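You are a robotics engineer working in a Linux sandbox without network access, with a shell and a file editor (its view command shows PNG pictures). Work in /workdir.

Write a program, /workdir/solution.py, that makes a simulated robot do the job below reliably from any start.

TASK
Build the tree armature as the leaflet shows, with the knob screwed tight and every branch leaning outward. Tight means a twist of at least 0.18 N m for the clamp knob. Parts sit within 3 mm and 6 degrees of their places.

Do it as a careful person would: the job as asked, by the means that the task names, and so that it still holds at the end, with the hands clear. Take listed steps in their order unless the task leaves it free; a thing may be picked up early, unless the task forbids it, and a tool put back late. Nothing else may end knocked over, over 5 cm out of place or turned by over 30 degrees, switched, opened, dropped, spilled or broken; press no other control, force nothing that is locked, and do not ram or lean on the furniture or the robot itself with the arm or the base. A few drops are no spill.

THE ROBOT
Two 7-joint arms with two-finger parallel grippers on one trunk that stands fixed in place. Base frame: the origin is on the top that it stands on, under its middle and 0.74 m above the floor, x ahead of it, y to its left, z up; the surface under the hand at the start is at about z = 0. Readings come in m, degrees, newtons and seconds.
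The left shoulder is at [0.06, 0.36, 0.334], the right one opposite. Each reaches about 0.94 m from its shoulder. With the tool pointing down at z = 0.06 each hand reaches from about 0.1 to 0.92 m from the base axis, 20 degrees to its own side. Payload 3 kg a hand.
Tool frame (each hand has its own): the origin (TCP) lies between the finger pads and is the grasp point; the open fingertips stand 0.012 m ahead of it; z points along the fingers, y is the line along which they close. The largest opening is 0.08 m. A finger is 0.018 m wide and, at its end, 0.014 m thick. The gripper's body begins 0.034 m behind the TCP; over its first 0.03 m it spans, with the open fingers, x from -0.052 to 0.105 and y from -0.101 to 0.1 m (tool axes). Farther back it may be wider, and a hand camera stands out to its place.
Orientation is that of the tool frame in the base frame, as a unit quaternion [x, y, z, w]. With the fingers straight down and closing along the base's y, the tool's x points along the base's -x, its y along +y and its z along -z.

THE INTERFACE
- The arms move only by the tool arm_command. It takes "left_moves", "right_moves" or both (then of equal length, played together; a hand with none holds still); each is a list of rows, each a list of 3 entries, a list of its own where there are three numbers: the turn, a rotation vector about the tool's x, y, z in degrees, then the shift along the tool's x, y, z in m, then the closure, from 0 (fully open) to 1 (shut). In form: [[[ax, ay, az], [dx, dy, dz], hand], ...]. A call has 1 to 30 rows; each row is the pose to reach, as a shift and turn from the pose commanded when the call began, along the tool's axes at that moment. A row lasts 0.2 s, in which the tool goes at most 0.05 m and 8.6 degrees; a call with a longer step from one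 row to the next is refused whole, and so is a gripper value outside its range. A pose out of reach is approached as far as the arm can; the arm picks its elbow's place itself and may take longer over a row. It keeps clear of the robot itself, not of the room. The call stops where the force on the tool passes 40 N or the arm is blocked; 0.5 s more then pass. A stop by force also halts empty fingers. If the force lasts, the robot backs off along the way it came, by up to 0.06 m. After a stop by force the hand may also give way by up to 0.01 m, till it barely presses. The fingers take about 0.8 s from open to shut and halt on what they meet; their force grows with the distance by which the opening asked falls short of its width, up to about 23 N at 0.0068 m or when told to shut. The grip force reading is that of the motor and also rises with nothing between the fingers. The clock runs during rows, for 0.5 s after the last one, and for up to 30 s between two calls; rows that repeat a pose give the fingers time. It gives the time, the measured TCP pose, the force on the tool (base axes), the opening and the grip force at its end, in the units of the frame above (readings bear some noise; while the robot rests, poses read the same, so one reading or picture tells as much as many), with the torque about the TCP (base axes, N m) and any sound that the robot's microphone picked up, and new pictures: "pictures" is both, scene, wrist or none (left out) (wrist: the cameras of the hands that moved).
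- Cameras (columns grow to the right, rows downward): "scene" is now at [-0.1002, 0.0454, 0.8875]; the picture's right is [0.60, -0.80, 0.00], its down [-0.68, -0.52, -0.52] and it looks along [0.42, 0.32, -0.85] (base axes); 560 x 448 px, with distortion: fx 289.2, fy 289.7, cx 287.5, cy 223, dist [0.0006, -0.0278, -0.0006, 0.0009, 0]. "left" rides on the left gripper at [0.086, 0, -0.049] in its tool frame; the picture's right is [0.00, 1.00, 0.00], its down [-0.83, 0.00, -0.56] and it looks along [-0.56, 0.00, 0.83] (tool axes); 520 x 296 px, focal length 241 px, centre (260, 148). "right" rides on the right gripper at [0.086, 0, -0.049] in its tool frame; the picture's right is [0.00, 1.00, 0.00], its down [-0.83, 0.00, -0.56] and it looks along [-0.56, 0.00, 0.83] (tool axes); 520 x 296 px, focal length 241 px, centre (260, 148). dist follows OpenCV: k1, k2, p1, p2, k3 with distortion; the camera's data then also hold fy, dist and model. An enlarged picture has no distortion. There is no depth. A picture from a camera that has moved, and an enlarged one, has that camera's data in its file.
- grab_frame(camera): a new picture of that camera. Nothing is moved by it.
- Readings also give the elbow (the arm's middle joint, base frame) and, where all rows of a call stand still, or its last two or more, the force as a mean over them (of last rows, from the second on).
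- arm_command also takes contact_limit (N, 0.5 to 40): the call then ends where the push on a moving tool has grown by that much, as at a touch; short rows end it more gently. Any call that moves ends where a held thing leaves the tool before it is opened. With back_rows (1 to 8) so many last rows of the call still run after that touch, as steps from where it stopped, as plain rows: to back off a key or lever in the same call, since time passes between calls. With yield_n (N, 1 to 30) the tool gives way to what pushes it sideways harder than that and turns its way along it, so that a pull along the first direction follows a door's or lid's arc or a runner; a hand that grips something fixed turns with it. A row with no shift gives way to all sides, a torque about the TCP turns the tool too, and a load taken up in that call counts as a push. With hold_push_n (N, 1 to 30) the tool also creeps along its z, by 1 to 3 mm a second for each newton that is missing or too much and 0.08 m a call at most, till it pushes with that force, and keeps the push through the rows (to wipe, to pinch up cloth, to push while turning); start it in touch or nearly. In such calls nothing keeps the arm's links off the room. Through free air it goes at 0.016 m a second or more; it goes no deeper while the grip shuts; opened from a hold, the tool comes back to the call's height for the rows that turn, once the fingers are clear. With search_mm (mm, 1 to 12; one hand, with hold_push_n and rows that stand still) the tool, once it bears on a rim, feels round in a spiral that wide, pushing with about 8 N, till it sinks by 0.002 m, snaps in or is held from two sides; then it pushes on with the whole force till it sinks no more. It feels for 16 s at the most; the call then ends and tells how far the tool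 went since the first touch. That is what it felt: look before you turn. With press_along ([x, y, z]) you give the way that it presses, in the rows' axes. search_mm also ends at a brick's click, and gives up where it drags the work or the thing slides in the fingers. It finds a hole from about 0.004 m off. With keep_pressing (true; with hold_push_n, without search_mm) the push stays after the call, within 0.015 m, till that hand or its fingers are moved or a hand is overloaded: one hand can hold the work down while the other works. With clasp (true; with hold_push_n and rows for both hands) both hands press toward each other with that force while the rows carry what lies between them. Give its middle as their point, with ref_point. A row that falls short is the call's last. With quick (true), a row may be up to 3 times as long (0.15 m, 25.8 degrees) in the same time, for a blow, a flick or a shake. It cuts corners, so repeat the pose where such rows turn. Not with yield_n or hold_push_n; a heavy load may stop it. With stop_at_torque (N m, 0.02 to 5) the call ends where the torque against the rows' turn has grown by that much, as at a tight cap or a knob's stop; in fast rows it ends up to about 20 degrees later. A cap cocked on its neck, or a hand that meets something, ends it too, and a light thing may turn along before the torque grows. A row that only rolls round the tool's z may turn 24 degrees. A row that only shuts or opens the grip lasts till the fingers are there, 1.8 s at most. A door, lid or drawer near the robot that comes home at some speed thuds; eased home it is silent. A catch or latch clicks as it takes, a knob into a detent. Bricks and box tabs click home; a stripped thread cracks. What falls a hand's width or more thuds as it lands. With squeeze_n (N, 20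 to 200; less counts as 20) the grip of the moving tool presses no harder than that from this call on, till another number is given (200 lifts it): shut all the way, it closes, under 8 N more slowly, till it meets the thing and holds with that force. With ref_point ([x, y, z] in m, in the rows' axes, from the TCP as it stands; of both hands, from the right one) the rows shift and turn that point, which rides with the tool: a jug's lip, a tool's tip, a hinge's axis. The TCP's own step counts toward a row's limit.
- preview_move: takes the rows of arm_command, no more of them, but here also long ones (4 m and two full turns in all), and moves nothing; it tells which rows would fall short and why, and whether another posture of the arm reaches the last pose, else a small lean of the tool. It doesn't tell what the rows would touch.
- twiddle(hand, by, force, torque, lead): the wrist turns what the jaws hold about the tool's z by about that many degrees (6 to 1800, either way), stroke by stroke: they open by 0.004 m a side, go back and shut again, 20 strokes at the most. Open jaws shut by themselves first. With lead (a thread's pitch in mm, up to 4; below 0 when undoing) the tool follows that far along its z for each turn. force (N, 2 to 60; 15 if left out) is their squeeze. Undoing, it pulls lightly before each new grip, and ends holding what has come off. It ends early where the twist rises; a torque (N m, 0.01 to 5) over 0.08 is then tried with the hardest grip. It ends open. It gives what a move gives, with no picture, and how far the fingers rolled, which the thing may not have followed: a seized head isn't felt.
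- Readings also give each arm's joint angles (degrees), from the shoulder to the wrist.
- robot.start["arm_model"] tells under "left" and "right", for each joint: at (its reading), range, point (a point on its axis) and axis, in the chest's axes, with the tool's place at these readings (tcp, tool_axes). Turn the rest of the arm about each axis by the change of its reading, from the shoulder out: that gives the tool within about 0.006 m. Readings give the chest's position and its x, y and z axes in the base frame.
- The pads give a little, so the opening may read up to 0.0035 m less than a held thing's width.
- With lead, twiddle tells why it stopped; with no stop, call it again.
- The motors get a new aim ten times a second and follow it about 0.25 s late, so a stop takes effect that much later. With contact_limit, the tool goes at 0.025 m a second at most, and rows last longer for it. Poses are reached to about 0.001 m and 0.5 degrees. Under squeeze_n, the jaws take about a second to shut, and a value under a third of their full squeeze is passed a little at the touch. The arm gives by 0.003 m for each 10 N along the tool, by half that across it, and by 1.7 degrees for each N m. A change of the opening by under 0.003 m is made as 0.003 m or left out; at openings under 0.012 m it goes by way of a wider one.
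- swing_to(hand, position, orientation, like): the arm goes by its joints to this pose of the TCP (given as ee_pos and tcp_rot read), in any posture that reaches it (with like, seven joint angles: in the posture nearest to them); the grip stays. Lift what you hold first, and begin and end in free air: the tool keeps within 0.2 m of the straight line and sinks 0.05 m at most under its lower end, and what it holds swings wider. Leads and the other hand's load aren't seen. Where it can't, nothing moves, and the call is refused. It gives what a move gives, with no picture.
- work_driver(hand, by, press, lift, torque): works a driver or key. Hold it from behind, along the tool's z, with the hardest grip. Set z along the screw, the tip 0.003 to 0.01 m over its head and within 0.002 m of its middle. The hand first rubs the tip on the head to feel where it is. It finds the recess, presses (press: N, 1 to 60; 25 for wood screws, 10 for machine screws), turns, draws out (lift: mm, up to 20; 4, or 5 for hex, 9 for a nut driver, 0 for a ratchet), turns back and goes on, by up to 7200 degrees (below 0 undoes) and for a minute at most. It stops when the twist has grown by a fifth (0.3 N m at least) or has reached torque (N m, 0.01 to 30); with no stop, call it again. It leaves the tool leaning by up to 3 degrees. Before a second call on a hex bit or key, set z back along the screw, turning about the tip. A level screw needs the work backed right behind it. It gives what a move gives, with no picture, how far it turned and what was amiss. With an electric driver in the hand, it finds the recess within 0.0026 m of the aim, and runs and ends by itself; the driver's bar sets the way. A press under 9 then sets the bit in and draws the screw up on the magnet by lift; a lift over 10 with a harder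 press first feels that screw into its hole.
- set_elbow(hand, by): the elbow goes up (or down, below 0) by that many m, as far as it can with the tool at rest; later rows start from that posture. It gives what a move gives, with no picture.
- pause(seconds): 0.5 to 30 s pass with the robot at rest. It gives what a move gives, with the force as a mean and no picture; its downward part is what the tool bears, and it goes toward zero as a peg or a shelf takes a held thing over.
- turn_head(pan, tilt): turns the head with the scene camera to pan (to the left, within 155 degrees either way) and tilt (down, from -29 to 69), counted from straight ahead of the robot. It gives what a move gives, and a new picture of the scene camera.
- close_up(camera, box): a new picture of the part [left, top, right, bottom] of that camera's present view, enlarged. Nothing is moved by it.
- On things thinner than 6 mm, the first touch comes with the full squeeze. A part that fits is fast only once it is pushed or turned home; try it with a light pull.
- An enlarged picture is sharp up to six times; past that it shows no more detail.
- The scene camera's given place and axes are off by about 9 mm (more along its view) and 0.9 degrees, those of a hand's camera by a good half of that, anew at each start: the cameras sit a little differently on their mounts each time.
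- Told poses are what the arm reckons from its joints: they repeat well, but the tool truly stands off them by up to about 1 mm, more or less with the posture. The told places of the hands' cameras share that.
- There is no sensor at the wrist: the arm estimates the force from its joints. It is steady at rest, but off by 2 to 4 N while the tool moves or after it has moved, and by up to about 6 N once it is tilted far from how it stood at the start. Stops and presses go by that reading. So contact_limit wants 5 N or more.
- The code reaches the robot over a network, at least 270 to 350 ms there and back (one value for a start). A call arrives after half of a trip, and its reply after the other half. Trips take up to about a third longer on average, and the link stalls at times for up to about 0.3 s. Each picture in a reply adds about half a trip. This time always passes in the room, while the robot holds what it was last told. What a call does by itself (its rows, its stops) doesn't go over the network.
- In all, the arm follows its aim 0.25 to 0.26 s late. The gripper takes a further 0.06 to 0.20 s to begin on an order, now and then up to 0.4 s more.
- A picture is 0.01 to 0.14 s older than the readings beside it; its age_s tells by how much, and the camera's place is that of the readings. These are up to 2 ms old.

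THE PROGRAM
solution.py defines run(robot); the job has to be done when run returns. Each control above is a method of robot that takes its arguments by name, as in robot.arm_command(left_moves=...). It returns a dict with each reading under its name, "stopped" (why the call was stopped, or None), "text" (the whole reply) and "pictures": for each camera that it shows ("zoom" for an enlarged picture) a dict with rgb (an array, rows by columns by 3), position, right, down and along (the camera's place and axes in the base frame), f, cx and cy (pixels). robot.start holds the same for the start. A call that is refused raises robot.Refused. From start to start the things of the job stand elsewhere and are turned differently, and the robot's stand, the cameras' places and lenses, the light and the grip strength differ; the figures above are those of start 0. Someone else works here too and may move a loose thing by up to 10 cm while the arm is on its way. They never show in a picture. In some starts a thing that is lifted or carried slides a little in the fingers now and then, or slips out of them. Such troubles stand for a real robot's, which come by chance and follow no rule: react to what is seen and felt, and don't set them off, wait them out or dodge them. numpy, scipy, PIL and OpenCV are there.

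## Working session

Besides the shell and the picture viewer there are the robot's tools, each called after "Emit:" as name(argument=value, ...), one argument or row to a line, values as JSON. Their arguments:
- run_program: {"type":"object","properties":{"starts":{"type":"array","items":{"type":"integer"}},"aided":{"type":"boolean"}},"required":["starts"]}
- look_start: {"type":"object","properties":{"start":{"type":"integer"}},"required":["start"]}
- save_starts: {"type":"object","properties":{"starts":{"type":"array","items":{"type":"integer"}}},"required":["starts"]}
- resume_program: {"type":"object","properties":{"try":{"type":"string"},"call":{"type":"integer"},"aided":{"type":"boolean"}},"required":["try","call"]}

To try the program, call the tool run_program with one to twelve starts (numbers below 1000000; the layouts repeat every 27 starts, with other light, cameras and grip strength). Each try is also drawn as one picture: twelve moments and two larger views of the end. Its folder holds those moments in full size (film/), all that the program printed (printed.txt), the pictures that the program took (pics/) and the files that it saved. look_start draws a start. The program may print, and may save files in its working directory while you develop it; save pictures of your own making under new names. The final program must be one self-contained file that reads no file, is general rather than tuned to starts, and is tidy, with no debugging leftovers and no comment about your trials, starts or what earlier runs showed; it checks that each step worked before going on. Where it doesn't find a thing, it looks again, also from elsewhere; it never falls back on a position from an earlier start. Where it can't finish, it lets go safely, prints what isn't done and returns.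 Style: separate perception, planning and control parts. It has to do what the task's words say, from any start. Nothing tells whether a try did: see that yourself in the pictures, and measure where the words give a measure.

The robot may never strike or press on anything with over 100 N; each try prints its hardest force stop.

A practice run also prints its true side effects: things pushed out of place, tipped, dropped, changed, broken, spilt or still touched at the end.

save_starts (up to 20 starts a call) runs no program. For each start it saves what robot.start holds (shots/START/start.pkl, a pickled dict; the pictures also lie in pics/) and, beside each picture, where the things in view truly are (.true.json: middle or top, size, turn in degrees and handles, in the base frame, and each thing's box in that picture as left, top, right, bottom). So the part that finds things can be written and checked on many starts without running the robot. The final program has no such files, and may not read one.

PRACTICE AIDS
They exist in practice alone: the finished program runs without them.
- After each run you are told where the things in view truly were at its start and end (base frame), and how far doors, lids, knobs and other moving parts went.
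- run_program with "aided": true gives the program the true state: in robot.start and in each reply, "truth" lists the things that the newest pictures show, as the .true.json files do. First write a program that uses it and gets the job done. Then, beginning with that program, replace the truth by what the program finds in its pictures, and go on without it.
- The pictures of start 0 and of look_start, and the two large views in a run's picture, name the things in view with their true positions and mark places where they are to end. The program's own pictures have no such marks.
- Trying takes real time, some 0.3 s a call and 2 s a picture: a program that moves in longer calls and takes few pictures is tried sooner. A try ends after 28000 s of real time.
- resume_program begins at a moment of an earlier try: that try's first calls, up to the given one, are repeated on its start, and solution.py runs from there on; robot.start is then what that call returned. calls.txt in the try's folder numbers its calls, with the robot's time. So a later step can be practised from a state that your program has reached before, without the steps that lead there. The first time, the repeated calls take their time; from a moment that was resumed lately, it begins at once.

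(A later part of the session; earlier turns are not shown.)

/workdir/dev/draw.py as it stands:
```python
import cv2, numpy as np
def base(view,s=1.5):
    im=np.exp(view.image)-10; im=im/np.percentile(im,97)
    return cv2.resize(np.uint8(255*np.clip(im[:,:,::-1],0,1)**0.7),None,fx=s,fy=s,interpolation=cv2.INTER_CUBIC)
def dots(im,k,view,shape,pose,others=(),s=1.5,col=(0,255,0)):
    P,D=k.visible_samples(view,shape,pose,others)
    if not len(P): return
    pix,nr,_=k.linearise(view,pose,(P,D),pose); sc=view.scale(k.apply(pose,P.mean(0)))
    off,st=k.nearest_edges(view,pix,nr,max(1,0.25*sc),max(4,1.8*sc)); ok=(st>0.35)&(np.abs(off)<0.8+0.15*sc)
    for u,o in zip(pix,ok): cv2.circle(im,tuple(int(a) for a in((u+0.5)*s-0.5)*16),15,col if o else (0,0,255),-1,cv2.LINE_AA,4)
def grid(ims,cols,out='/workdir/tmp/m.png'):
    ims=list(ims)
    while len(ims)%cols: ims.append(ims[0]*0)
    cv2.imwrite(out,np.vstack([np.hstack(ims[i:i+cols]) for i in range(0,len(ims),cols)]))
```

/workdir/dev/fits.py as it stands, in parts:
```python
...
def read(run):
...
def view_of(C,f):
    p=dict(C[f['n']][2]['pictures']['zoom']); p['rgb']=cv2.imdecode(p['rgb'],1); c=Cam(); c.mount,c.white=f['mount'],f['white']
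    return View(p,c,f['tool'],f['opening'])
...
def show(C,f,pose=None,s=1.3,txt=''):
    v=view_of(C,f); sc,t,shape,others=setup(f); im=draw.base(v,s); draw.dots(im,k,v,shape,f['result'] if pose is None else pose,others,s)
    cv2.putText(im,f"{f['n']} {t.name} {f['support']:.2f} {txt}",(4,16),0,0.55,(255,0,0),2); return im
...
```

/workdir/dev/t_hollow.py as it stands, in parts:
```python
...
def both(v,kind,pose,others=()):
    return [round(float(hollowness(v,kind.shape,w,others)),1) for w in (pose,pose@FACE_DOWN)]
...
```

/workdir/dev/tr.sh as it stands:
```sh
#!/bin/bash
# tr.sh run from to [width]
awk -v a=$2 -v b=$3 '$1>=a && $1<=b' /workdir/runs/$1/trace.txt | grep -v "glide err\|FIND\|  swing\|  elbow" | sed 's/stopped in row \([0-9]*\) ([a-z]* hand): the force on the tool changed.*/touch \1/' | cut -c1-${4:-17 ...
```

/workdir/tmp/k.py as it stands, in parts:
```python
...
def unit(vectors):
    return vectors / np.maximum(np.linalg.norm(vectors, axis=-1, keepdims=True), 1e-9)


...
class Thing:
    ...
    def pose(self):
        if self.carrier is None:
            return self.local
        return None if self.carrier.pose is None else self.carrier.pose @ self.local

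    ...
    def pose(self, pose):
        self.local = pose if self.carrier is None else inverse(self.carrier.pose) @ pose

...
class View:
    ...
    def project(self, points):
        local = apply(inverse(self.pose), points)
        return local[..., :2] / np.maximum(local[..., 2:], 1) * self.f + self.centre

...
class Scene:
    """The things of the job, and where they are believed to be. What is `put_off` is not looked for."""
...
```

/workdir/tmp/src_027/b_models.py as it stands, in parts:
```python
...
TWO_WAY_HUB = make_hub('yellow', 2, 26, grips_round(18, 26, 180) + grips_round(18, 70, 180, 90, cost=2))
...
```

Emit:
run_program(
  starts=[216,217,218,219,220,221,222,223],
  aided=true,
)

```text
start 216: the program ran to its end; ended at 885 s after 380 calls; force stops 0; side effects: none; picture: runs/028_start216/film.png
truly, at the start (base frame, m): armature board middle [0.313, 0.389, 0.023], turned -90.0 degrees; square post middle [0.364, 0.521, 0.082], turned -95.0 degrees; large cork ring middle [0.201, 0.196, 0.008], turned -107.0 degrees; medium cork ring middle [0.162, 0.081, 0.008], turned -74.0 degrees; small cork ring middle [0.184, 0.271, 0.008], turned -107.0 degrees; four-way hub middle [0.377, 0.213, 0.01], turned -87.0 degrees; two-way hub middle [0.496, 0.115, 0.01], turned -101.0 degrees; long branch middle [0.417, 0.753, 0.055], turned -5.0 degrees; long branch middle [0.413, 0.716, 0.055], turned -5.0 degrees; long branch middle [0.41, 0.678, 0.055], turned -5.0 degrees; long branch middle [0.406, 0.64, 0.055], turned -5.0 degrees; short branch middle [0.386, 0.604, 0.043], turned -5.0 degrees; short branch middle [0.382, 0.566, 0.043], turned -5.0 degrees; clamp knob middle [0.288, 0.635, 0.01], turned -171.0 degrees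; armature leaflet middle [0.582, 0.438, 0.133], turned -94.0 degrees; branch holder middle [0.384, 0.636, 0.011], turned -95.0 degrees
truly, at the end (base frame, m): armature board middle [0.372, 0.159, 0.023], turned -90.0 degrees; square post middle [0.372, 0.159, 0.102], turned -90.0 degrees; large cork ring middle [0.372, 0.159, 0.057], turned -1.0 degrees; medium cork ring middle [0.372, 0.159, 0.073], turned -91.0 degrees; small cork ring middle [0.371, 0.159, 0.089], turned 0.0 degrees; four-way hub middle [0.372, 0.159, 0.107], turned 180.0 degrees; spacer middle [0.372, 0.159, 0.132], turned 180.0 degrees; two-way hub middle [0.372, 0.159, 0.157], turned 90.0 degrees; long branch middle [0.417, 0.753, 0.055], turned -5.0 degrees; long branch middle [0.413, 0.716, 0.055], turned -5.0 degrees; long branch middle [0.41, 0.678, 0.055], turned -5.0 degrees; long branch middle [0.406, 0.64, 0.055], turned -5.0 degrees; short branch middle [0.386, 0.604, 0.043], turned -5.0 degrees; short branch middle [0.382, 0.566, 0.043], turned -5.0 degrees; clamp knob middle [0.288, 0.635, 0.01], turned -171.0 degrees; tall log middle [0.41, -0.305, 0.06], turned 180.0 degrees
                                                        ^^^^^^^^^^^^^^^^^^^^^^^^^
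SystemError: stop

clock 885 wall 1251 calls 380

start 217: the program ran to its end; ended at 811 s after 378 calls; force stops 0; side effects: none; picture: runs/028_start217/film.png
truly, at the start (base frame, m): armature board middle [0.281, 0.265, 0.023], turned -100.0 degrees; square post middle [0.448, 0.416, 0.082], turned -73.0 degrees; large cork ring middle [0.179, 0.075, 0.008], turned -107.0 degrees; medium cork ring middle [0.175, -0.077, 0.008], turned -82.0 degrees; small cork ring middle [0.29, 0.092, 0.008], turned -84.0 degrees; four-way hub middle [0.427, 0.092, 0.01], turned -89.0 degrees; two-way hub middle [0.376, -0.057, 0.01], turned -115.0 degrees; long branch middle [0.409, 0.651, 0.055], turned 17.0 degrees; long branch middle [0.42, 0.615, 0.055], turned 17.0 degrees; long branch middle [0.431, 0.578, 0.055], turned 17.0 degrees; long branch middle [0.442, 0.542, 0.055], turned 17.0 degrees; short branch middle [0.437, 0.501, 0.043], turned 17.0 degrees; short branch middle [0.448, 0.464, 0.043], turned 17.0 degrees; branch holder middle [0.422, 0.53, 0.011], turned -73.0 degrees; armature leaflet middle [0.624, 0.27, 0.133], turned -90.0 degrees
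truly, at the end (base frame, m): armature board middle [0.411, 0.206, 0.023], turned -100.0 degrees; square post middle [0.411, 0.206, 0.102], turned -9.0 degrees; large cork ring middle [0.411, 0.206, 0.057], turned 171.0 degrees; medium cork ring middle [0.411, 0.206, 0.073], turned -9.0 degrees; small cork ring middle [0.411, 0.205, 0.089], turned -99.0 degrees; four-way hub middle [0.411, 0.206, 0.107], turned -98.0 degrees; spacer middle [0.411, 0.206, 0.132], turned -99.0 degrees; two-way hub middle [0.411, 0.206, 0.157], turned -98.0 degrees; long branch middle [0.409, 0.651, 0.055], turned 17.0 degrees; long branch middle [0.42, 0.615, 0.055], turned 17.0 degrees; long branch middle [0.431, 0.578, 0.055], turned 17.0 degrees; long branch middle [0.442, 0.542, 0.055], turned 17.0 degrees; short branch middle [0.437, 0.501, 0.043], turned 17.0 degrees; short branch middle [0.448, 0.464, 0.043], turned 17.0 degrees; tall log middle [0.41, -0.405, 0.06], turned 180.0 degrees; medium log middle [0.395, -0.325, 0.042], turned -140.0 degrees
Trying again: the grip missed the medium ring
                                                        ^^^^^^^^^^^^^^^^^^^^^^^^^
SystemError: stop

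clock 811 wall 1071 calls 378

start 218: the program ran to its end; ended at 1127 s after 477 calls; force stops 0; side effects: none; picture: runs/028_start218/film.png
truly, at the start (base frame, m): armature board middle [0.306, 0.286, 0.023], turned -85.0 degrees; square post middle [0.452, 0.382, 0.082], turned -88.0 degrees; large cork ring middle [0.148, 0.093, 0.008], turned -85.0 degrees; medium cork ring middle [0.311, -0.074, 0.008], turned -92.0 degrees; small cork ring middle [0.222, 0.123, 0.008], turned -78.0 degrees; four-way hub middle [0.394, 0.095, 0.01], turned -93.0 degrees; two-way hub middle [0.508, -0.028, 0.01], turned -90.0 degrees; long branch middle [0.476, 0.619, 0.055], turned 2.0 degrees; long branch middle [0.477, 0.581, 0.055], turned 2.0 degrees; long branch middle [0.478, 0.543, 0.055], turned 2.0 degrees; long branch middle [0.479, 0.505, 0.055], turned 2.0 degrees; short branch middle [0.464, 0.467, 0.043], turned 2.0 degrees; short branch middle [0.465, 0.429, 0.043], turned 2.0 degrees; branch holder middle [0.458, 0.499, 0.011], turned -88.0 degrees; armature leaflet middle [0.626, 0.274, 0.133], turned -90.0 degrees
truly, at the end (base frame, m): armature board middle [0.394, 0.155, 0.023], turned -85.0 degrees; square post middle [0.394, 0.155, 0.102], turned 5.0 degrees; large cork ring middle [0.394, 0.155, 0.057], turned -84.0 degrees; medium cork ring middle [0.394, 0.155, 0.073], turned -85.0 degrees; small cork ring middle [0.393, 0.155, 0.089], turned 5.0 degrees; four-way hub middle [0.394, 0.155, 0.107], turned -85.0 degrees; spacer middle [0.393, 0.155, 0.132], turned -173.0 degrees; two-way hub middle [0.394, 0.155, 0.157], turned -85.0 degrees; long branch middle [0.476, 0.619, 0.055], turned 1.0 degrees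; long branch middle [0.477, 0.581, 0.055], turned 1.0 degrees; long branch middle [0.478, 0.543, 0.055], turned 1.0 degrees; long branch middle [0.479, 0.505, 0.055], turned 1.0 degrees; short branch middle [0.463, 0.467, 0.043], turned 1.0 degrees; short branch middle [0.464, 0.429, 0.043], turned 1.0 degrees; tall log middle [0.41, -0.405, 0.06], turned 180.0 degrees; medium log middle [0.395, -0.325, 0.042], turned -140.0 degrees
                                                        ^^^^^^^^^^^^^^^^^^^^^^^^^
SystemError: stop

clock 1127 wall 1559 calls 477

start 219: the program ran to its end; ended at 855 s after 391 calls; force stops 0; side effects: none; picture: runs/028_start219/film.png
truly, at the start (base frame, m): armature board middle [0.304, 0.268, 0.023], turned -86.0 degrees; square post middle [0.393, 0.457, 0.082], turned -87.0 degrees; large cork ring middle [0.203, 0.069, 0.008], turned -97.0 degrees; medium cork ring middle [0.168, -0.02, 0.008], turned -77.0 degrees; small cork ring middle [0.276, 0.069, 0.008], turned -73.0 degrees; four-way hub middle [0.378, 0.077, 0.01], turned -94.0 degrees; spacer middle [0.327, 0.393, 0.015], turned -96.0 degrees; two-way hub middle [0.503, 0.005, 0.01], turned -81.0 degrees; long branch middle [0.411, 0.694, 0.055], turned 3.0 degrees; long branch middle [0.413, 0.657, 0.055], turned 3.0 degrees; long branch middle [0.415, 0.619, 0.055], turned 3.0 degrees; long branch middle [0.417, 0.581, 0.055], turned 3.0 degrees; short branch middle [0.402, 0.542, 0.043], turned 3.0 degrees; short branch middle [0.404, 0.504, 0.043], turned 3.0 degrees; clamp knob middle [0.292, 0.5, 0.01], turned -146.0 degrees; armature leaflet middle [0.594, 0.291, 0.133], turned -82.0 degrees
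truly, at the end (base frame, m): armature board middle [0.391, 0.168, 0.023], turned -86.0 degrees; square post middle [0.391, 0.168, 0.102], turned -86.0 degrees; large cork ring middle [0.391, 0.167, 0.057], turned -86.0 degrees; medium cork ring middle [0.391, 0.168, 0.073], turned -84.0 degrees; small cork ring middle [0.391, 0.168, 0.089], turned -85.0 degrees; four-way hub middle [0.391, 0.168, 0.107], turned -85.0 degrees; spacer middle [0.391, 0.168, 0.132], turned -85.0 degrees; two-way hub middle [0.391, 0.167, 0.157], turned 95.0 degrees; long branch middle [0.411, 0.694, 0.055], turned 3.0 degrees; long branch middle [0.413, 0.656, 0.055], turned 3.0 degrees; long branch middle [0.415, 0.619, 0.055], turned 3.0 degrees; long branch middle [0.417, 0.581, 0.055], turned 3.0 degrees; short branch middle [0.402, 0.542, 0.043], turned 3.0 degrees; short branch middle [0.404, 0.504, 0.043], turned 3.0 degrees; tall log middle [0.41, -0.405, 0.06], turned 180.0 degrees; medium log middle [0.395, -0.325, 0.042], turned -140.0 degrees
                                                        ^^^^^^^^^^^^^^^^^^^^^^^^^
SystemError: stop

clock 855 wall 1125 calls 391

start 220: the program ran to its end; ended at 1018 s after 462 calls; force stops 0; side effects: none; picture: runs/028_start220/film.png
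truly, at the start (base frame, m): armature board middle [0.364, 0.255, 0.023], turned -81.0 degrees; square post middle [0.393, 0.455, 0.082], turned -101.0 degrees; large cork ring middle [0.184, 0.103, 0.008], turned -103.0 degrees; medium cork ring middle [0.213, -0.056, 0.008], turned -112.0 degrees; small cork ring middle [0.143, 0.231, 0.008], turned -119.0 degrees; four-way hub middle [0.402, 0.084, 0.01], turned -95.0 degrees; spacer middle [0.37, 0.389, 0.015], turned -53.0 degrees; two-way hub middle [0.492, -0.047, 0.01], turned -101.0 degrees; long branch middle [0.468, 0.681, 0.055], turned -11.0 degrees; long branch middle [0.461, 0.644, 0.055], turned -11.0 degrees; long branch middle [0.454, 0.607, 0.055], turned -11.0 degrees; long branch middle [0.446, 0.569, 0.055], turned -11.0 degrees; short branch middle [0.423, 0.535, 0.043], turned -11.0 degrees; short branch middle [0.415, 0.498, 0.043], turned -11.0 degrees; armature leaflet middle [0.607, 0.239, 0.133], turned -92.0 degrees; branch holder middle [0.424, 0.568, 0.011], turned -101.0 degrees
truly, at the end (base frame, m): armature board middle [0.374, 0.126, 0.023], turned -81.0 degrees; square post middle [0.373, 0.126, 0.102], turned -81.0 degrees; large cork ring middle [0.373, 0.126, 0.057], turned -81.0 degrees; medium cork ring middle [0.373, 0.126, 0.073], turned -81.0 degrees; small cork ring middle [0.374, 0.126, 0.089], turned -82.0 degrees; four-way hub middle [0.373, 0.126, 0.107], turned 99.0 degrees; spacer middle [0.373, 0.126, 0.132], turned -173.0 degrees; two-way hub middle [0.374, 0.126, 0.157], turned -81.0 degrees; long branch middle [0.468, 0.681, 0.055], turned -11.0 degrees; long branch middle [0.461, 0.644, 0.055], turned -11.0 degrees; long branch middle [0.453, 0.606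, 0.055], turned -11.0 degrees; long branch middle [0.446, 0.569, 0.055], turned -11.0 degrees; short branch middle [0.422, 0.535, 0.043], turned -11.0 degrees; short branch middle [0.415, 0.498, 0.043], turned -11.0 degrees; tall log middle [0.41, -0.405, 0.06], turned 180.0 degrees; medium log middle [0.395, -0.325, 0.042], turned -140.0 degrees
Trying again: the four-way hub is not seen clearly
Trying again: the two-way hub has slipped out of the left hand
                                                        ^^^^^^^^^^^^^^^^^^^^^^^^^
SystemError: stop

clock 1018 wall 1333 calls 462

start 221: the program ran to its end; ended at 2387 s after 787 calls; force stops 0; side effects: none; picture: runs/028_start221/film.png
truly, at the start (base frame, m): armature board middle [0.355, 0.363, 0.023], turned -81.0 degrees; square post middle [0.378, 0.528, 0.082], turned -102.0 degrees; large cork ring middle [0.293, 0.146, 0.008], turned -81.0 degrees; medium cork ring middle [0.236, 0.058, 0.008], turned -125.0 degrees; small cork ring middle [0.302, 0.223, 0.008], turned -107.0 degrees; four-way hub middle [0.398, 0.192, 0.01], turned -94.0 degrees; two-way hub middle [0.371, 0.057, 0.01], turned -90.0 degrees; long branch middle [0.456, 0.753, 0.055], turned -12.0 degrees; long branch middle [0.448, 0.716, 0.055], turned -12.0 degrees; long branch middle [0.44, 0.678, 0.055], turned -12.0 degrees; long branch middle [0.433, 0.641, 0.055], turned -12.0 degrees; short branch middle [0.408, 0.607, 0.043], turned -12.0 degrees; short branch middle [0.401, 0.57, 0.043], turned -12.0 degrees; clamp knob middle [0.306, 0.61, 0.01], turned 155.0 degrees; armature leaflet middle [0.614, 0.341, 0.133], turned -89.0 degrees; short log middle [0.38, -0.145, 0.025], turned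 -100.0 degrees
truly, at the end (base frame, m): armature board middle [0.405, 0.214, 0.023], turned -75.0 degrees; square post middle [0.405, 0.214, 0.102], turned -164.0 degrees; large cork ring middle [0.405, 0.215, 0.057], turned 105.0 degrees; medium cork ring middle [0.406, 0.214, 0.073], turned -75.0 degrees; small cork ring middle [0.405, 0.214, 0.089], turned -165.0 degrees; four-way hub middle [0.406, 0.214, 0.107], turned -165.0 degrees; spacer middle [0.405, 0.214, 0.132], turned -164.0 degrees; two-way hub middle [0.093, 0.261, 0.01], turned -120.0 degrees; long branch middle [0.456, 0.753, 0.055], turned -12.0 degrees; long branch middle [0.448, 0.716, 0.055], turned -12.0 degrees; long branch middle [0.44, 0.678, 0.055], turned -12.0 degrees; long branch middle [0.432, 0.641, 0.055], turned -12.0 degrees; short branch middle [0.408, 0.607, 0.043], turned -12.0 degrees; short branch middle [0.401, 0.57, 0.043], turned -12.0 degrees; clamp knob middle [0.306, 0.61, 0.01], turned 155.0 degrees; tall log middle [0.41, -0.305, 0.06], turned 180.0 degrees
Trying again: the grip missed the board
Trying again: the two-way hub is out of reach
Trying again: the two-way hub is out of reach
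Trying again: the two-way hub is out of reach
Trying again: the two-way hub is out of reach
Trying again: the two-way hub is out of reach
Trying again: the two-way hub is out of reach
Giving up: the two-way hub is out of reach
Not done: fit the two-way hub, fit the knob, fit the long branch, fit the long branch, fit the long branch, fit the long branch, fit the short branch, fit the short branch, tighten the knob
clock 2387 wall 3356 calls 787

start 222: the program ran to its end; ended at 1090 s after 489 calls; force stops 0; side effects: none; picture: runs/028_start222/film.png
truly, at the start (base frame, m): armature board middle [0.355, 0.277, 0.023], turned -102.0 degrees; square post middle [0.375, 0.455, 0.082], turned -109.0 degrees; large cork ring middle [0.178, 0.027, 0.008], turned -100.0 degrees; medium cork ring middle [0.276, -0.022, 0.008], turned -57.0 degrees; small cork ring middle [0.235, 0.096, 0.008], turned -93.0 degrees; four-way hub middle [0.438, 0.096, 0.01], turned -78.0 degrees; spacer middle [0.296, 0.44, 0.015], turned -102.0 degrees; two-way hub middle [0.401, -0.05, 0.01], turned -112.0 degrees; long branch middle [0.48, 0.668, 0.055], turned -19.0 degrees; long branch middle [0.468, 0.632, 0.055], turned -19.0 degrees; long branch middle [0.455, 0.596, 0.055], turned -19.0 degrees; long branch middle [0.443, 0.56, 0.055], turned -19.0 degrees; short branch middle [0.415, 0.53, 0.043], turned -19.0 degrees; short branch middle [0.403, 0.494, 0.043], turned -19.0 degrees; clamp knob middle [0.297, 0.543, 0.01], turned -149.0 degrees; branch holder middle [0.42, 0.562, 0.011], turned -109.0 degrees
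truly, at the end (base frame, m): armature board middle [0.391, 0.148, 0.023], turned -102.0 degrees; square post middle [0.391, 0.148, 0.102], turned 168.0 degrees; large cork ring middle [0.391, 0.148, 0.057], turned -102.0 degrees; medium cork ring middle [0.391, 0.148, 0.073], turned -12.0 degrees; small cork ring middle [0.391, 0.148, 0.089], turned -101.0 degrees; four-way hub middle [0.391, 0.148, 0.107], turned 168.0 degrees; spacer middle [0.391, 0.148, 0.132], turned -103.0 degrees; two-way hub middle [0.391, 0.148, 0.157], turned -102.0 degrees; long branch middle [0.48, 0.668, 0.055], turned -19.0 degrees; long branch middle [0.468, 0.633, 0.055], turned -19.0 degrees; long branch middle [0.455, 0.597, 0.055], turned -19.0 degrees; long branch middle [0.443, 0.561, 0.055], turned -19.0 degrees; short branch middle [0.415, 0.53, 0.043], turned -19.0 degrees; short branch middle [0.403, 0.494, 0.043], turned -19.0 degrees; clamp knob middle [0.297, 0.543, 0.01], turned -149.0 degrees; tall log middle [0.41, -0.405, 0.06], turned 180.0 degrees
Trying again: the fingers did not get round the two-way hub
                                                        ^^^^^^^^^^^^^^^^^^^^^^^^^
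SystemError: stop

clock 1090 wall 1375 calls 489

start 223: the program ran to its end; ended at 2615 s after 895 calls; force stops 0; side effects: ar green on the floor; picture: runs/028_start223/film.png
truly, at the start (base frame, m): armature board middle [0.293, 0.273, 0.023], turned -84.0 degrees; square post middle [0.457, 0.387, 0.082], turned -88.0 degrees; large cork ring middle [0.182, 0.051, 0.008], turned -114.0 degrees; medium cork ring middle [0.332, 0.026, 0.008], turned -86.0 degrees; small cork ring middle [0.23, 0.133, 0.008], turned -120.0 degrees; four-way hub middle [0.442, 0.096, 0.01], turned -79.0 degrees; two-way hub middle [0.414, -0.062, 0.01], turned -103.0 degrees; long branch middle [0.48, 0.624, 0.055], turned 2.0 degrees; long branch middle [0.482, 0.586, 0.055], turned 2.0 degrees; long branch middle [0.483, 0.548, 0.055], turned 2.0 degrees; long branch middle [0.484, 0.51, 0.055], turned 2.0 degrees; short branch middle [0.468, 0.472, 0.043], turned 2.0 degrees; short branch middle [0.469, 0.434, 0.043], turned 2.0 degrees; armature leaflet middle [0.62, 0.272, 0.133], turned -89.0 degrees; branch holder middle [0.462, 0.504, 0.011], turned -88.0 degrees; short log middle [0.38, -0.245, 0.025], turned -100.0 degrees
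truly, at the end (base frame, m): armature board middle [0.293, 0.273, 0.023], turned -84.0 degrees; square post middle [0.457, 0.387, 0.082], turned -88.0 degrees; large cork ring middle [0.182, 0.051, 0.008], turned -114.0 degrees; medium cork ring middle [0.332, 0.026, 0.008], turned -86.0 degrees; small cork ring middle [0.23, 0.133, 0.008], turned -120.0 degrees; four-way hub middle [-0.229, 1.433, -0.73], turned 113.0 degrees; two-way hub middle [0.414, -0.062, 0.01], turned -103.0 degrees; long branch middle [0.48, 0.624, 0.055], turned 2.0 degrees; long branch middle [0.482, 0.586, 0.055], turned 2.0 degrees; long branch middle [0.483, 0.548, 0.055], turned 2.0 degrees; long branch middle [0.484, 0.51, 0.055], turned 2.0 degrees; short branch middle [0.468, 0.472, 0.043], turned 2.0 degrees; short branch middle [0.469, 0.434, 0.043], turned 2.0 degrees; tall log middle [0.41, -0.405, 0.06], turned 180.0 degrees; medium log middle [0.395, -0.325, 0.042], turned -140.0 degrees; toadstool stalk middle [0.325, -0.355, 0.022], turned 180.0 degrees
Trying again: not found: four-way hub
Trying again: not found: four-way hub
Trying again: not found: four-way hub
Trying again: not found: four-way hub
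Trying again: not found: four-way hub
Trying again: not found: four-way hub
Giving up: not found: four-way hub
Not done: fit the post, fit the large ring, fit the medium ring, fit the small ring, fit the four-way hub, fit the two-way hub, fit the spacer, fit the knob, fit the long branch, fit the long branch, fit the long branch, fit the long branch, fit the short branch, fit the short branch, tighten the knob
clock 2615 wall 3351 calls 895
```

```bash
cd /workdir; for s in 216 217 218 219 220 221 222 223; do echo == $s; grep -E "PLAN|FLIP|SET DOWN.*hub|REACH.*hub|INSERT.*hub|RECOVER|TROUBLE|verified|FAILED|STOPPED|MOUNTED.*hub" runs/028_start$s/trace.txt | sed "s/\['[0-9].*//; s/cost.*//; s/(([0-9].*tilt/tilt/; s/-way hub//g" | cut -c1-110 | head -$([ $s = 223 ] && echo 8 || echo 42); done
```

```text
== 216
0 0s PLAN [('four', 'early'), ('two', 'early')]
43 65s INJECTED FLIP four 120
51 106s REACH four left tilt 30 yaw 138 
61 127s SET DOWN four False
76 153s RECOVER four 3 False 
81 174s RECOVER four 4 False 
86 201s RECOVER four 5 [350.9 211.5  10. ] lean 0 
86 201s INJECTED FLIP two 120
98 256s REACH two right tilt 30 yaw 79 
114 286s SET DOWN two False
130 316s RECOVER two 3 [264.   15.    9.4] lean 179 
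140 350s   verified four True [351.2 211.6  10.1] lean 0
142 365s REACH four left tilt 15 yaw 145 
151 387s SET DOWN four [160. 680.  10.]
272 628s REACH four left tilt 15 yaw -35 
283 649s INSERT four True tilt 14 [-0.1  0.3  0.1  0.1 -0.1 -0. ]
287 653s MOUNTED four wall 846
317 720s   verified two True [264.4  15.2  10.1] lean 180
319 737s REACH two left tilt 52 yaw 169 
328 760s SET DOWN two False
343 784s RECOVER two 3 False 
348 808s RECOVER two 4 [185.9 706.3  10.1] lean 4 
354 838s   verified two True [185.6 706.5   9.3] lean 0
356 849s REACH two left tilt 0 yaw -21 
367 869s INSERT two True tilt 0 [-0.5 -0.1  0.   0.  -0.2  0.3]
371 873s MOUNTED two wall 1241
== 217
0 0s PLAN [('four', 'early'), ('two', 'early')]
43 66s INJECTED FLIP four 120
51 114s REACH four left tilt 42 yaw 136 
61 136s SET DOWN four False
76 162s RECOVER four 3 [434.6 -81.9   9.2] lean 1 
76 162s INJECTED FLIP two 120
99 242s REACH two left tilt 0 yaw -33 
108 260s SET DOWN two [400.  60.  10.]
120 289s REACH two right tilt 30 yaw -122 
136 317s SET DOWN two False
152 347s RECOVER two 3 [295.1 -21.1  10. ] lean 0 
228 518s TROUBLE take the grip missed the medium ring
249 551s RECOVER medium ring 3 [227.6 -35.8   7.3] lean 2 
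255 571s   verified medium ring True [227.6 -35.3   8.6] lean 0
305 672s   verified four True [434.8 -81.7  10.3] lean 0
307 685s REACH four left tilt 0 yaw 54 
318 704s INSERT four True tilt 1 [ 0.   0.  -0.2 -0.2  0.2  0. ]
322 707s MOUNTED four wall 910
352 764s   verified two True [294.5 -20.8  10.2] lean 0
354 776s REACH two left tilt 0 yaw 8 
365 795s INSERT two True tilt 0 [ 0.2  0.5 -0.2 -0.1 -0.2  0.1]
369 798s MOUNTED two wall 1060
== 218
0 0s PLAN [('four', 'early'), ('two', 'early')]
43 66s INJECTED FLIP four 120
69 181s REACH four left tilt 30 yaw -48 
85 209s SET DOWN four False
100 232s RECOVER four 3 False 
105 255s RECOVER four 4 False 
110 279s RECOVER four 5 False 
115 304s RECOVER four 6 False 
134 350s RECOVER four 9 False 
153 395s RECOVER four 12 False 
168 442s RECOVER four 15 [321.7 660.8  10.3] lean 0 
168 442s INJECTED FLIP two 120
176 492s REACH two left tilt 30 yaw 90 
192 519s SET DOWN two False
207 545s RECOVER two 3 [333.1 110.2  10. ] lean 180 
213 573s   verified two True [332.9 110.    9.8] lean 180
215 586s REACH two left tilt 15 yaw 129 
224 607s SET DOWN two [420.   0.  10.]
359 870s   verified four True [322.1 660.2  10.1] lean 0
361 884s REACH four left tilt 0 yaw -86 
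372 905s INSERT four True tilt 0 [ 0.3  0.3 -0.1  0.1  0.  -0. ]
376 908s MOUNTED four wall 1291
407 987s REACH two left tilt 52 yaw 39 
423 1015s SET DOWN two False
440 1044s RECOVER two 3 [237.5 -16.9  12.1] lean 2 
451 1080s   verified two True [236.8 -17.3  10.1] lean 0
453 1093s REACH two right tilt 15 yaw -155 
464 1111s INSERT two True tilt 14 [-0.3  0.2  0.5  0.2  0.1 -0.2]
468 1115s MOUNTED two wall 1552
== 219
0 0s PLAN [('four', 'late'), ('two', 'early')]
43 67s INJECTED FLIP two 120
51 104s REACH two left tilt 52 yaw 99 
67 134s SET DOWN two False
82 160s RECOVER two 3 [289.4 660.7   9.9] lean 178 
90 197s REACH four left tilt 0 yaw 130 
99 216s SET DOWN four [420.   0.  10.]
216 442s INJECTED FLIP four 120
228 478s REACH four left tilt 30 yaw 130 
238 500s SET DOWN four False
253 526s RECOVER four 3 [197.3 172.1  10.9] lean 1 
264 560s   verified four True [196.4 171.5  10.2] lean 0
266 574s REACH four right tilt 15 yaw -160 
278 594s INSERT four True tilt 14 [ 0.1 -0.4 -0.1 -0.1  0.1  0.1]
282 597s MOUNTED four wall 726
315 663s   verified two True [289.5 660.3  10.5] lean 180
321 683s   verified two True [289.  660.9   9.2] lean 180
327 705s   verified two True [289.7 660.4   9.9] lean 180
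329 721s REACH two left tilt 52 yaw -48 
344 751s SET DOWN two False
359 777s RECOVER two 3 [262.3 679.   10.6] lean 1 
365 807s   verified two True [262.3 679.3   9.7] lean 0
367 819s REACH two left tilt 0 yaw 127 
378 839s INSERT two True tilt 1 [-0.8  0.   1.  -0.1 -0.2  0.1]
382 842s MOUNTED two wall 1115
== 220
0 0s PLAN [('four', 'early'), ('two', 'late')]
44 69s INJECTED FLIP four 120
124 298s TROUBLE reach the four is not seen clearly
133 324s REACH four left tilt 15 yaw -140 
142 346s SET DOWN four [280. 620.  10.]
271 594s REACH four left tilt 15 yaw -140 
282 614s INSERT four True tilt 14 [ 0.1 -0.1  0.1  0.2 -0.  -0.3]
286 618s MOUNTED four wall 751
315 670s INJECTED FLIP two 120
323 692s REACH two left tilt 30 yaw 79 
339 718s SET DOWN two False
356 744s RECOVER two 3 [234.8  -3.3   8.4] lean 178 
369 792s   verified two True [234.8  -2.5   9.7] lean 180
371 810s REACH two left tilt 52 yaw 74 
387 842s SET DOWN two False
402 868s RECOVER two 3 [287.9 644.5  10. ] lean 0 
408 896s   verified two True [287.6 644.8   8.9] lean 0
410 908s REACH two left tilt 0 yaw 164 
413 913s STOPPED arm_command stopped in row 4 (left hand): the held thing left the tool; the commanded pose is
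413 913s TROUBLE order the two has slipped out of the left hand
430 939s RECOVER two 3 [292.4 648.8   9.1] lean 2 
436 970s   verified two True [292.  649.2   9. ] lean 0
438 982s REACH two left tilt 0 yaw 159 
449 1002s INSERT two True tilt 0 [-0.2 -0.5  0.1  0.   0.2  0.1]
453 1006s MOUNTED two wall 1322
== 221
0 0s PLAN [('four', 'early'), ('two', 'late')]
43 66s INJECTED FLIP four 120
51 118s REACH four left tilt 52 yaw 131 
61 141s SET DOWN four False
76 166s RECOVER four 3 False 
81 188s RECOVER four 4 [156.7 598.5  10. ] lean 0 
115 281s TROUBLE take the grip missed the board
250 562s   verified four True [157.  598.5   9.8] lean 0
252 576s REACH four left tilt 30 yaw -150 
263 596s INSERT four True tilt 30 [-0.3 -0.3 -0.1  0.1  0.2 -0.4]
267 599s MOUNTED four wall 746
290 642s INJECTED FLIP two 90
298 665s REACH two left tilt 0 yaw 90 
314 691s SET DOWN two False
329 714s RECOVER two 3 False 
334 736s RECOVER two 4 [ 92.1 261.5  10.9] lean 175 
334 736s TROUBLE make_room the two is out of reach
349 781s RECOVER two 3 False 
354 805s RECOVER two 4 False 
359 836s RECOVER two 5 False 
364 867s RECOVER two 6 False 
383 921s RECOVER two 9 [ 91.9 261.2  10. ] lean 180 
383 921s TROUBLE make_room the two is out of reach
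402 978s RECOVER two 3 False 
407 1001s RECOVER two 4 False 
412 1031s RECOVER two 5 False 
417 1061s RECOVER two 6 [ 92.4 260.2  11.8] lean 88 
417 1061s TROUBLE make_room the two is out of reach
432 1107s RECOVER two 3 False 
437 1131s RECOVER two 4 [ 92.2 260.1  12.2] lean 91 
437 1131s TROUBLE make_room the two is out of reach
452 1177s RECOVER two 3 False 
457 1198s RECOVER two 4 False 
462 1225s RECOVER two 5 False 
467 1255s RECOVER two 6 False 
486 1308s RECOVER two 9 False 
505 1360s RECOVER two 12 False 
520 1414s RECOVER two 15 False 
539 1478s RECOVER two 18 False 
549 1522s RECOVER two 20 [ 92.7 259.9  11.2] lean 93 
549 1522s TROUBLE make_room the two is out of reach
568 1581s RECOVER two 3 False 
== 222
0 0s PLAN [('four', 'late'), ('two', 'late')]
55 97s REACH four right tilt 0 yaw -123 
64 118s SET DOWN four [520.   0.  10.]
185 357s INJECTED FLIP four 120
203 413s REACH four left tilt 42 yaw 147 
213 436s SET DOWN four False
229 461s RECOVER four 3 [186.7  29.4  14. ] lean 4 
239 496s   verified four True [184.3  31.3  11.4] lean 0
241 510s REACH four right tilt 30 yaw -178 
252 530s INSERT four True tilt 30 [-0.5 -0.  -0.2 -0.2 -0.1  0.3]
256 533s MOUNTED four wall 589
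283 583s INJECTED FLIP two 120
295 615s REACH two right tilt 30 yaw -112 
311 642s SET DOWN two False
328 675s RECOVER two 3 [240.9 -10.2  10. ] lean 180 
345 729s   verified two True [241.6 -13.8  12. ] lean 180
362 769s   verified two True [240.2 -10.9  10.6] lean 180
364 783s TROUBLE reach the fingers did not get round the two
383 817s RECOVER two 3 False 
389 843s RECOVER two 4 [240.9 -10.3  10. ] lean 180 
406 899s   verified two True [241.7 -13.4  11.4] lean 180
420 932s   verified two True [240.1 -11.4  11.2] lean 180
422 952s REACH two left tilt 30 yaw -109 
440 984s SET DOWN two False
455 1007s RECOVER two 3 [203.7 117.6  13. ] lean 90 
461 1035s   verified two True [202.7 114.6  14.4] lean 90
463 1048s REACH two left tilt 42 yaw 110 
474 1070s INSERT two True tilt 49 [ 0.2 -0.1  0.6  0.2 -0.3  0.2]
479 1075s MOUNTED two wall 1364
== 223
0 0s PLAN [('four', 'early'), ('two', 'late')]
43 68s INJECTED FLIP four 120
51 113s REACH four left tilt 30 yaw 146 
67 145s SET DOWN four False
90 182s RECOVER four 3 False 
95 201s RECOVER four 4 False 
100 225s RECOVER four 5 False 
105 248s RECOVER four 6 False 
```

```bash
cd /workdir/dev; python3 - <<'E'
from fits import *
for s in range(216,223):
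    C,F=read(f'028_start{s}'); out={}
    for n,kw,r in C:
        if isinstance(r,dict):
            for t in r.get('truth') or []:
                if 'hub' in t['name']:
                    L=out.setdefault(t['name'][:4],[]); v=(round(t.get('tilt',0)/45)*45)
                    if not L or L[-1]!=v: L.append(v)
    print(s,out)
E
./tr.sh 028_start222 340 364 150 | grep -v elbow; python3 fits.py 028_start222:345 028_start222:362 028_start222:461 028_start222:471 >/dev/null; cat draw.py | tail -8
```

```text
216 {'four': [0, 135, 90, 0], 'two-': [0, 45, 90, 135, 180, 90, 0]}
217 {'four': [0, 135, 90, 0], 'two-': [0, 45, 90, 135, 0]}
218 {'four': [0, 45, 90, 135, 90, 0], 'two-': [0, 45, 90, 135, 180, 135, 90, 0]}
219 {'four': [0], 'two-': [0, 45, 90, 135, 180, 135, 90, 0]}
220 {'four': [0], 'two-': [0, 45, 90, 135, 180, 135, 90, 0]}
221 {'four': [0, 135, 90, 0], 'two-': [0, 45, 90, 180]}
222 {'four': [0, 135, 0], 'two-': [0, 45, 90, 135, 180, 135, 90, 180]}
345 729s   fit  two-way hub 0.85/231 [-1.8 -3.5 -2.  -0.  -0.   0.3] at [241.6 -13.8  22. ] 
345 729s   verified two-way hub True [241.6 -13.8  12. ] lean 180
347 744s   no direct swing left [  9.4  14.   72.1 116.3 -32.4 109.8 -18.8] [-41.4 -25.7  -2.4 143.7  -1.2  62.  -43. ] [0.  0.  2.6 7.5 6.8 1.3 0.  0
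362 769s   fit  two-way hub 0.87/225 [ 0.  -0.8 -0.6  0.  -0.   0. ] at [240.2 -10.9  20.6] 
362 769s   verified two-way hub True [240.2 -10.9  10.6] lean 180
364 783s   feel err [-35.4  -0.3 -61.2  -0.3   0.3  -0.2] at [240.5 -10.9  92.2] F [-0.1 -1.   0.1] w 79.9 
364 783s TROUBLE reach the fingers did not get round the two-way hub
    if not len(P): return
    pix,nr,_=k.linearise(view,pose,(P,D),pose); sc=view.scale(k.apply(pose,P.mean(0)))
    off,st=k.nearest_edges(view,pix,nr,max(1,0.25*sc),max(4,1.8*sc)); ok=(st>0.35)&(np.abs(off)<0.8+0.15*sc)
    for u,o in zip(pix,ok): cv2.circle(im,tuple(int(a) for a in((u+0.5)*s-0.5)*16),15,col if o else (0,0,255),-1,cv2.LINE_AA,4)
def grid(ims,cols,out='/workdir/tmp/m.png'):
    ims=list(ims)
    while len(ims)%cols: ims.append(ims[0]*0)
    cv2.imwrite(out,np.vstack([np.hstack(ims[i:i+cols]) for i in range(0,len(ims),cols)]))
```

```bash
cd /workdir/dev; sed -n '365,366p' ../runs/028_start222/calls.txt; python3 - <<'E'
from t_hollow import *
C,F=read('028_start222')
print(C[364][2]['text'][:500]); print(C[363][2]['left_joint angles'],C[364][2]['left_joint angles'])
for n in range(424,490):
    if n<len(C) and isinstance(C[n][2],dict):
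        for t in C[n][2].get('truth') or []:
            if 'two-way' in t['name']: print(n,C[n][0],t.get('tilt'),t.get('middle',t.get('centre')),end=' | ')
print()
ims=[]
for f in F:
    if f['n']==-1 and f['recover']==455:
        sc=Scene(); p=f['result']
        for v in f['views']:
            V=view_of(C,dict(n=v[0],mount=v[1],white=v[2],tool=v[3],opening=v[4]))
            print(both(V,TWO_WAY_HUB,p),'facing %.2f'%(unit(V.pose[:3,3]-p[:3,3])@p[:3,2]))
            im=draw.base(V,5); u=(V.project(p[:3,3])*5).astype(int); ims.append(cv2.getRectSubPix(im,(520,296),(int(u[0]),int(u[1]))))
    if f['n']>455 and NAMES[f['thing']]=='two-way hub':
        V=view_of(C,f); p=f['result']; print(f['n'],both(V,TWO_WAY_HUB,p),'facing %.2f'%(unit(V.pose[:3,3]-p[:3,3])@p[:3,2]),f['support'])
        ims.append(show(C,f,s=1.0))
draw.grid(ims,3)
E
```

```text
365 785.3 s arm_command
366 788.7 s arm_command
clock: 783.3
left_ee_pos: [0.3501, 0.6398, 0.34]
left_tcp_rot: [0.0, 1.0, -0.001, -0.001]
left_contact_force: [-1.2, -0.2, -0.3]
left_wrist_torque: [0.02, -0.1, 0.04]
left_grip_width: 0.0795
left_gripper_force: 0.1
left_joint angles: [-41.0, -25.6, -2.7, 143.6, -1.4, 62.1, -42.8]
left_elbow: [0.01, 0.322, 0.6552]
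right_ee_pos: [0.2405, -0.0109, 0.0922]
right_tcp_rot: [-0.564, 0.785, 0.151, 0.207]
right_contact_force: [-0.1, -1.0, 0.1]
right_wrist_torque: [-0.02, 0.53, 0.12]
right_grip_width: 0.0
[-41.0, -25.6, -2.7, 143.6, -1.3, 62.1, -42.8] [-41.0, -25.6, -2.7, 143.6, -1.4, 62.1, -42.8]
424 arm_command 180 [0.24, -0.01, 0.089] | 425 arm_command 180 [0.24, -0.011, 0.314] | 427 pause 180 [0.24, -0.011, 0.314] | 428 swing_to 177 [0.244, -0.021, 0.337] | 429 swing_to 165 [0.246, -0.007, 0.346] | 430 swing_to 150 [0.247, 0.007, 0.356] | 431 swing_to 136 [0.244, 0.025, 0.356] | 432 swing_to 123 [0.239, 0.042, 0.357] | 433 swing_to 112 [0.231, 0.063, 0.347] | 434 swing_to 100 [0.215, 0.093, 0.319] | 435 preview_move 100 [0.215, 0.093, 0.319] | 436 arm_command 100 [0.199, 0.121, 0.094] | 437 arm_command 100 [0.199, 0.121, 0.022] | 438 arm_command 90 [0.202, 0.116, 0.013] | 439 arm_command 90 [0.202, 0.116, 0.013] | 440 arm_command 90 [0.202, 0.116, 0.013] | 441 arm_command 90 [0.202, 0.116, 0.013] | 442 swing_to 90 [0.202, 0.116, 0.013] | 443 preview_move 90 [0.202, 0.116, 0.013] | 444 arm_command 90 [0.202, 0.116, 0.013] | 445 close_up 90 [0.202, 0.116, 0.013] | 446 arm_command 90 [0.202, 0.116, 0.013] | 447 swing_to 90 [0.202, 0.116, 0.013] | 448 preview_move 90 [0.202, 0.116, 0.013] | 449 arm_command 90 [0.202, 0.116, 0.013] | 450 close_up 90 [0.202, 0.116, 0.013] | 451 arm_command 90 [0.202, 0.116, 0.013] | 452 swing_to 90 [0.202, 0.116, 0.013] | 453 preview_move 90 [0.202, 0.116, 0.013] | 454 arm_command 90 [0.202, 0.116, 0.013] | 455 close_up 90 [0.202, 0.116, 0.013] | 456 arm_command 90 [0.202, 0.116, 0.013] | 457 swing_to 90 [0.202, 0.116, 0.013] | 458 preview_move 90 [0.202, 0.116, 0.013] | 459 arm_command 90 [0.202, 0.116, 0.013] | 460 arm_command 90 [0.202, 0.116, 0.013] | 461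 close_up 90 [0.202, 0.116, 0.013] | 462 arm_command 90 [0.202, 0.116, 0.013] | 463 arm_command 90 [0.202, 0.116, 0.013] | 464 arm_command 90 [0.202, 0.117, 0.013] | 465 arm_command 90 [0.202, 0.117, 0.093] | 466 arm_command 90 [0.22, 0.085, 0.317] | 467 swing_to 180 [0.39, 0.149, 0.354] | 468 preview_move 180 [0.39, 0.149, 0.354] | 469 arm_command 180 [0.39, 0.15, 0.238] | 470 close_up 180 [0.39, 0.15, 0.238] | 471 close_up 180 [0.39, 0.15, 0.238] | 472 close_up 180 [0.39, 0.15, 0.238] | 473 arm_command 179 [0.392, 0.149, 0.237] | 474 arm_command 179 [0.391, 0.149, 0.157] | 475 arm_command 180 [0.391, 0.149, 0.157] | 476 arm_command 180 [0.391, 0.148, 0.157] | 477 arm_command 180 [0.391, 0.148, 0.157] | 478 close_up 180 [0.391, 0.148, 0.157] | 479 close_up 180 [0.391, 0.148, 0.157] | 480 close_up 180 [0.391, 0.148, 0.157] | 481 close_up 180 [0.391, 0.148, 0.157] | 482 arm_command 180 [0.391, 0.148, 0.157] | 483 arm_command 180 [0.391, 0.148, 0.157] | 484 set_elbow 180 [0.391, 0.148, 0.157] | 485 swing_to 180 [0.391, 0.148, 0.157] | 486 preview_move 180 [0.391, 0.148, 0.157] | 487 arm_command 180 [0.391, 0.148, 0.157] | 488 preview_move 180 [0.391, 0.148, 0.157] | 489 arm_command 180 [0.391, 0.148, 0.157] | 
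[0.0, 0.0] facing 0.07
[0.0, 0.1] facing -0.03
[0.3, 0.0] facing 0.33
461 [0.0, 22.5] facing -0.12 0.7917879
472 [0.0, 61.6] facing -0.19 0.7774305
479 [-180.4, 0.0] facing 0.55 0.686311
481 [-190.7, 0.0] facing 0.52 0.7221293
```

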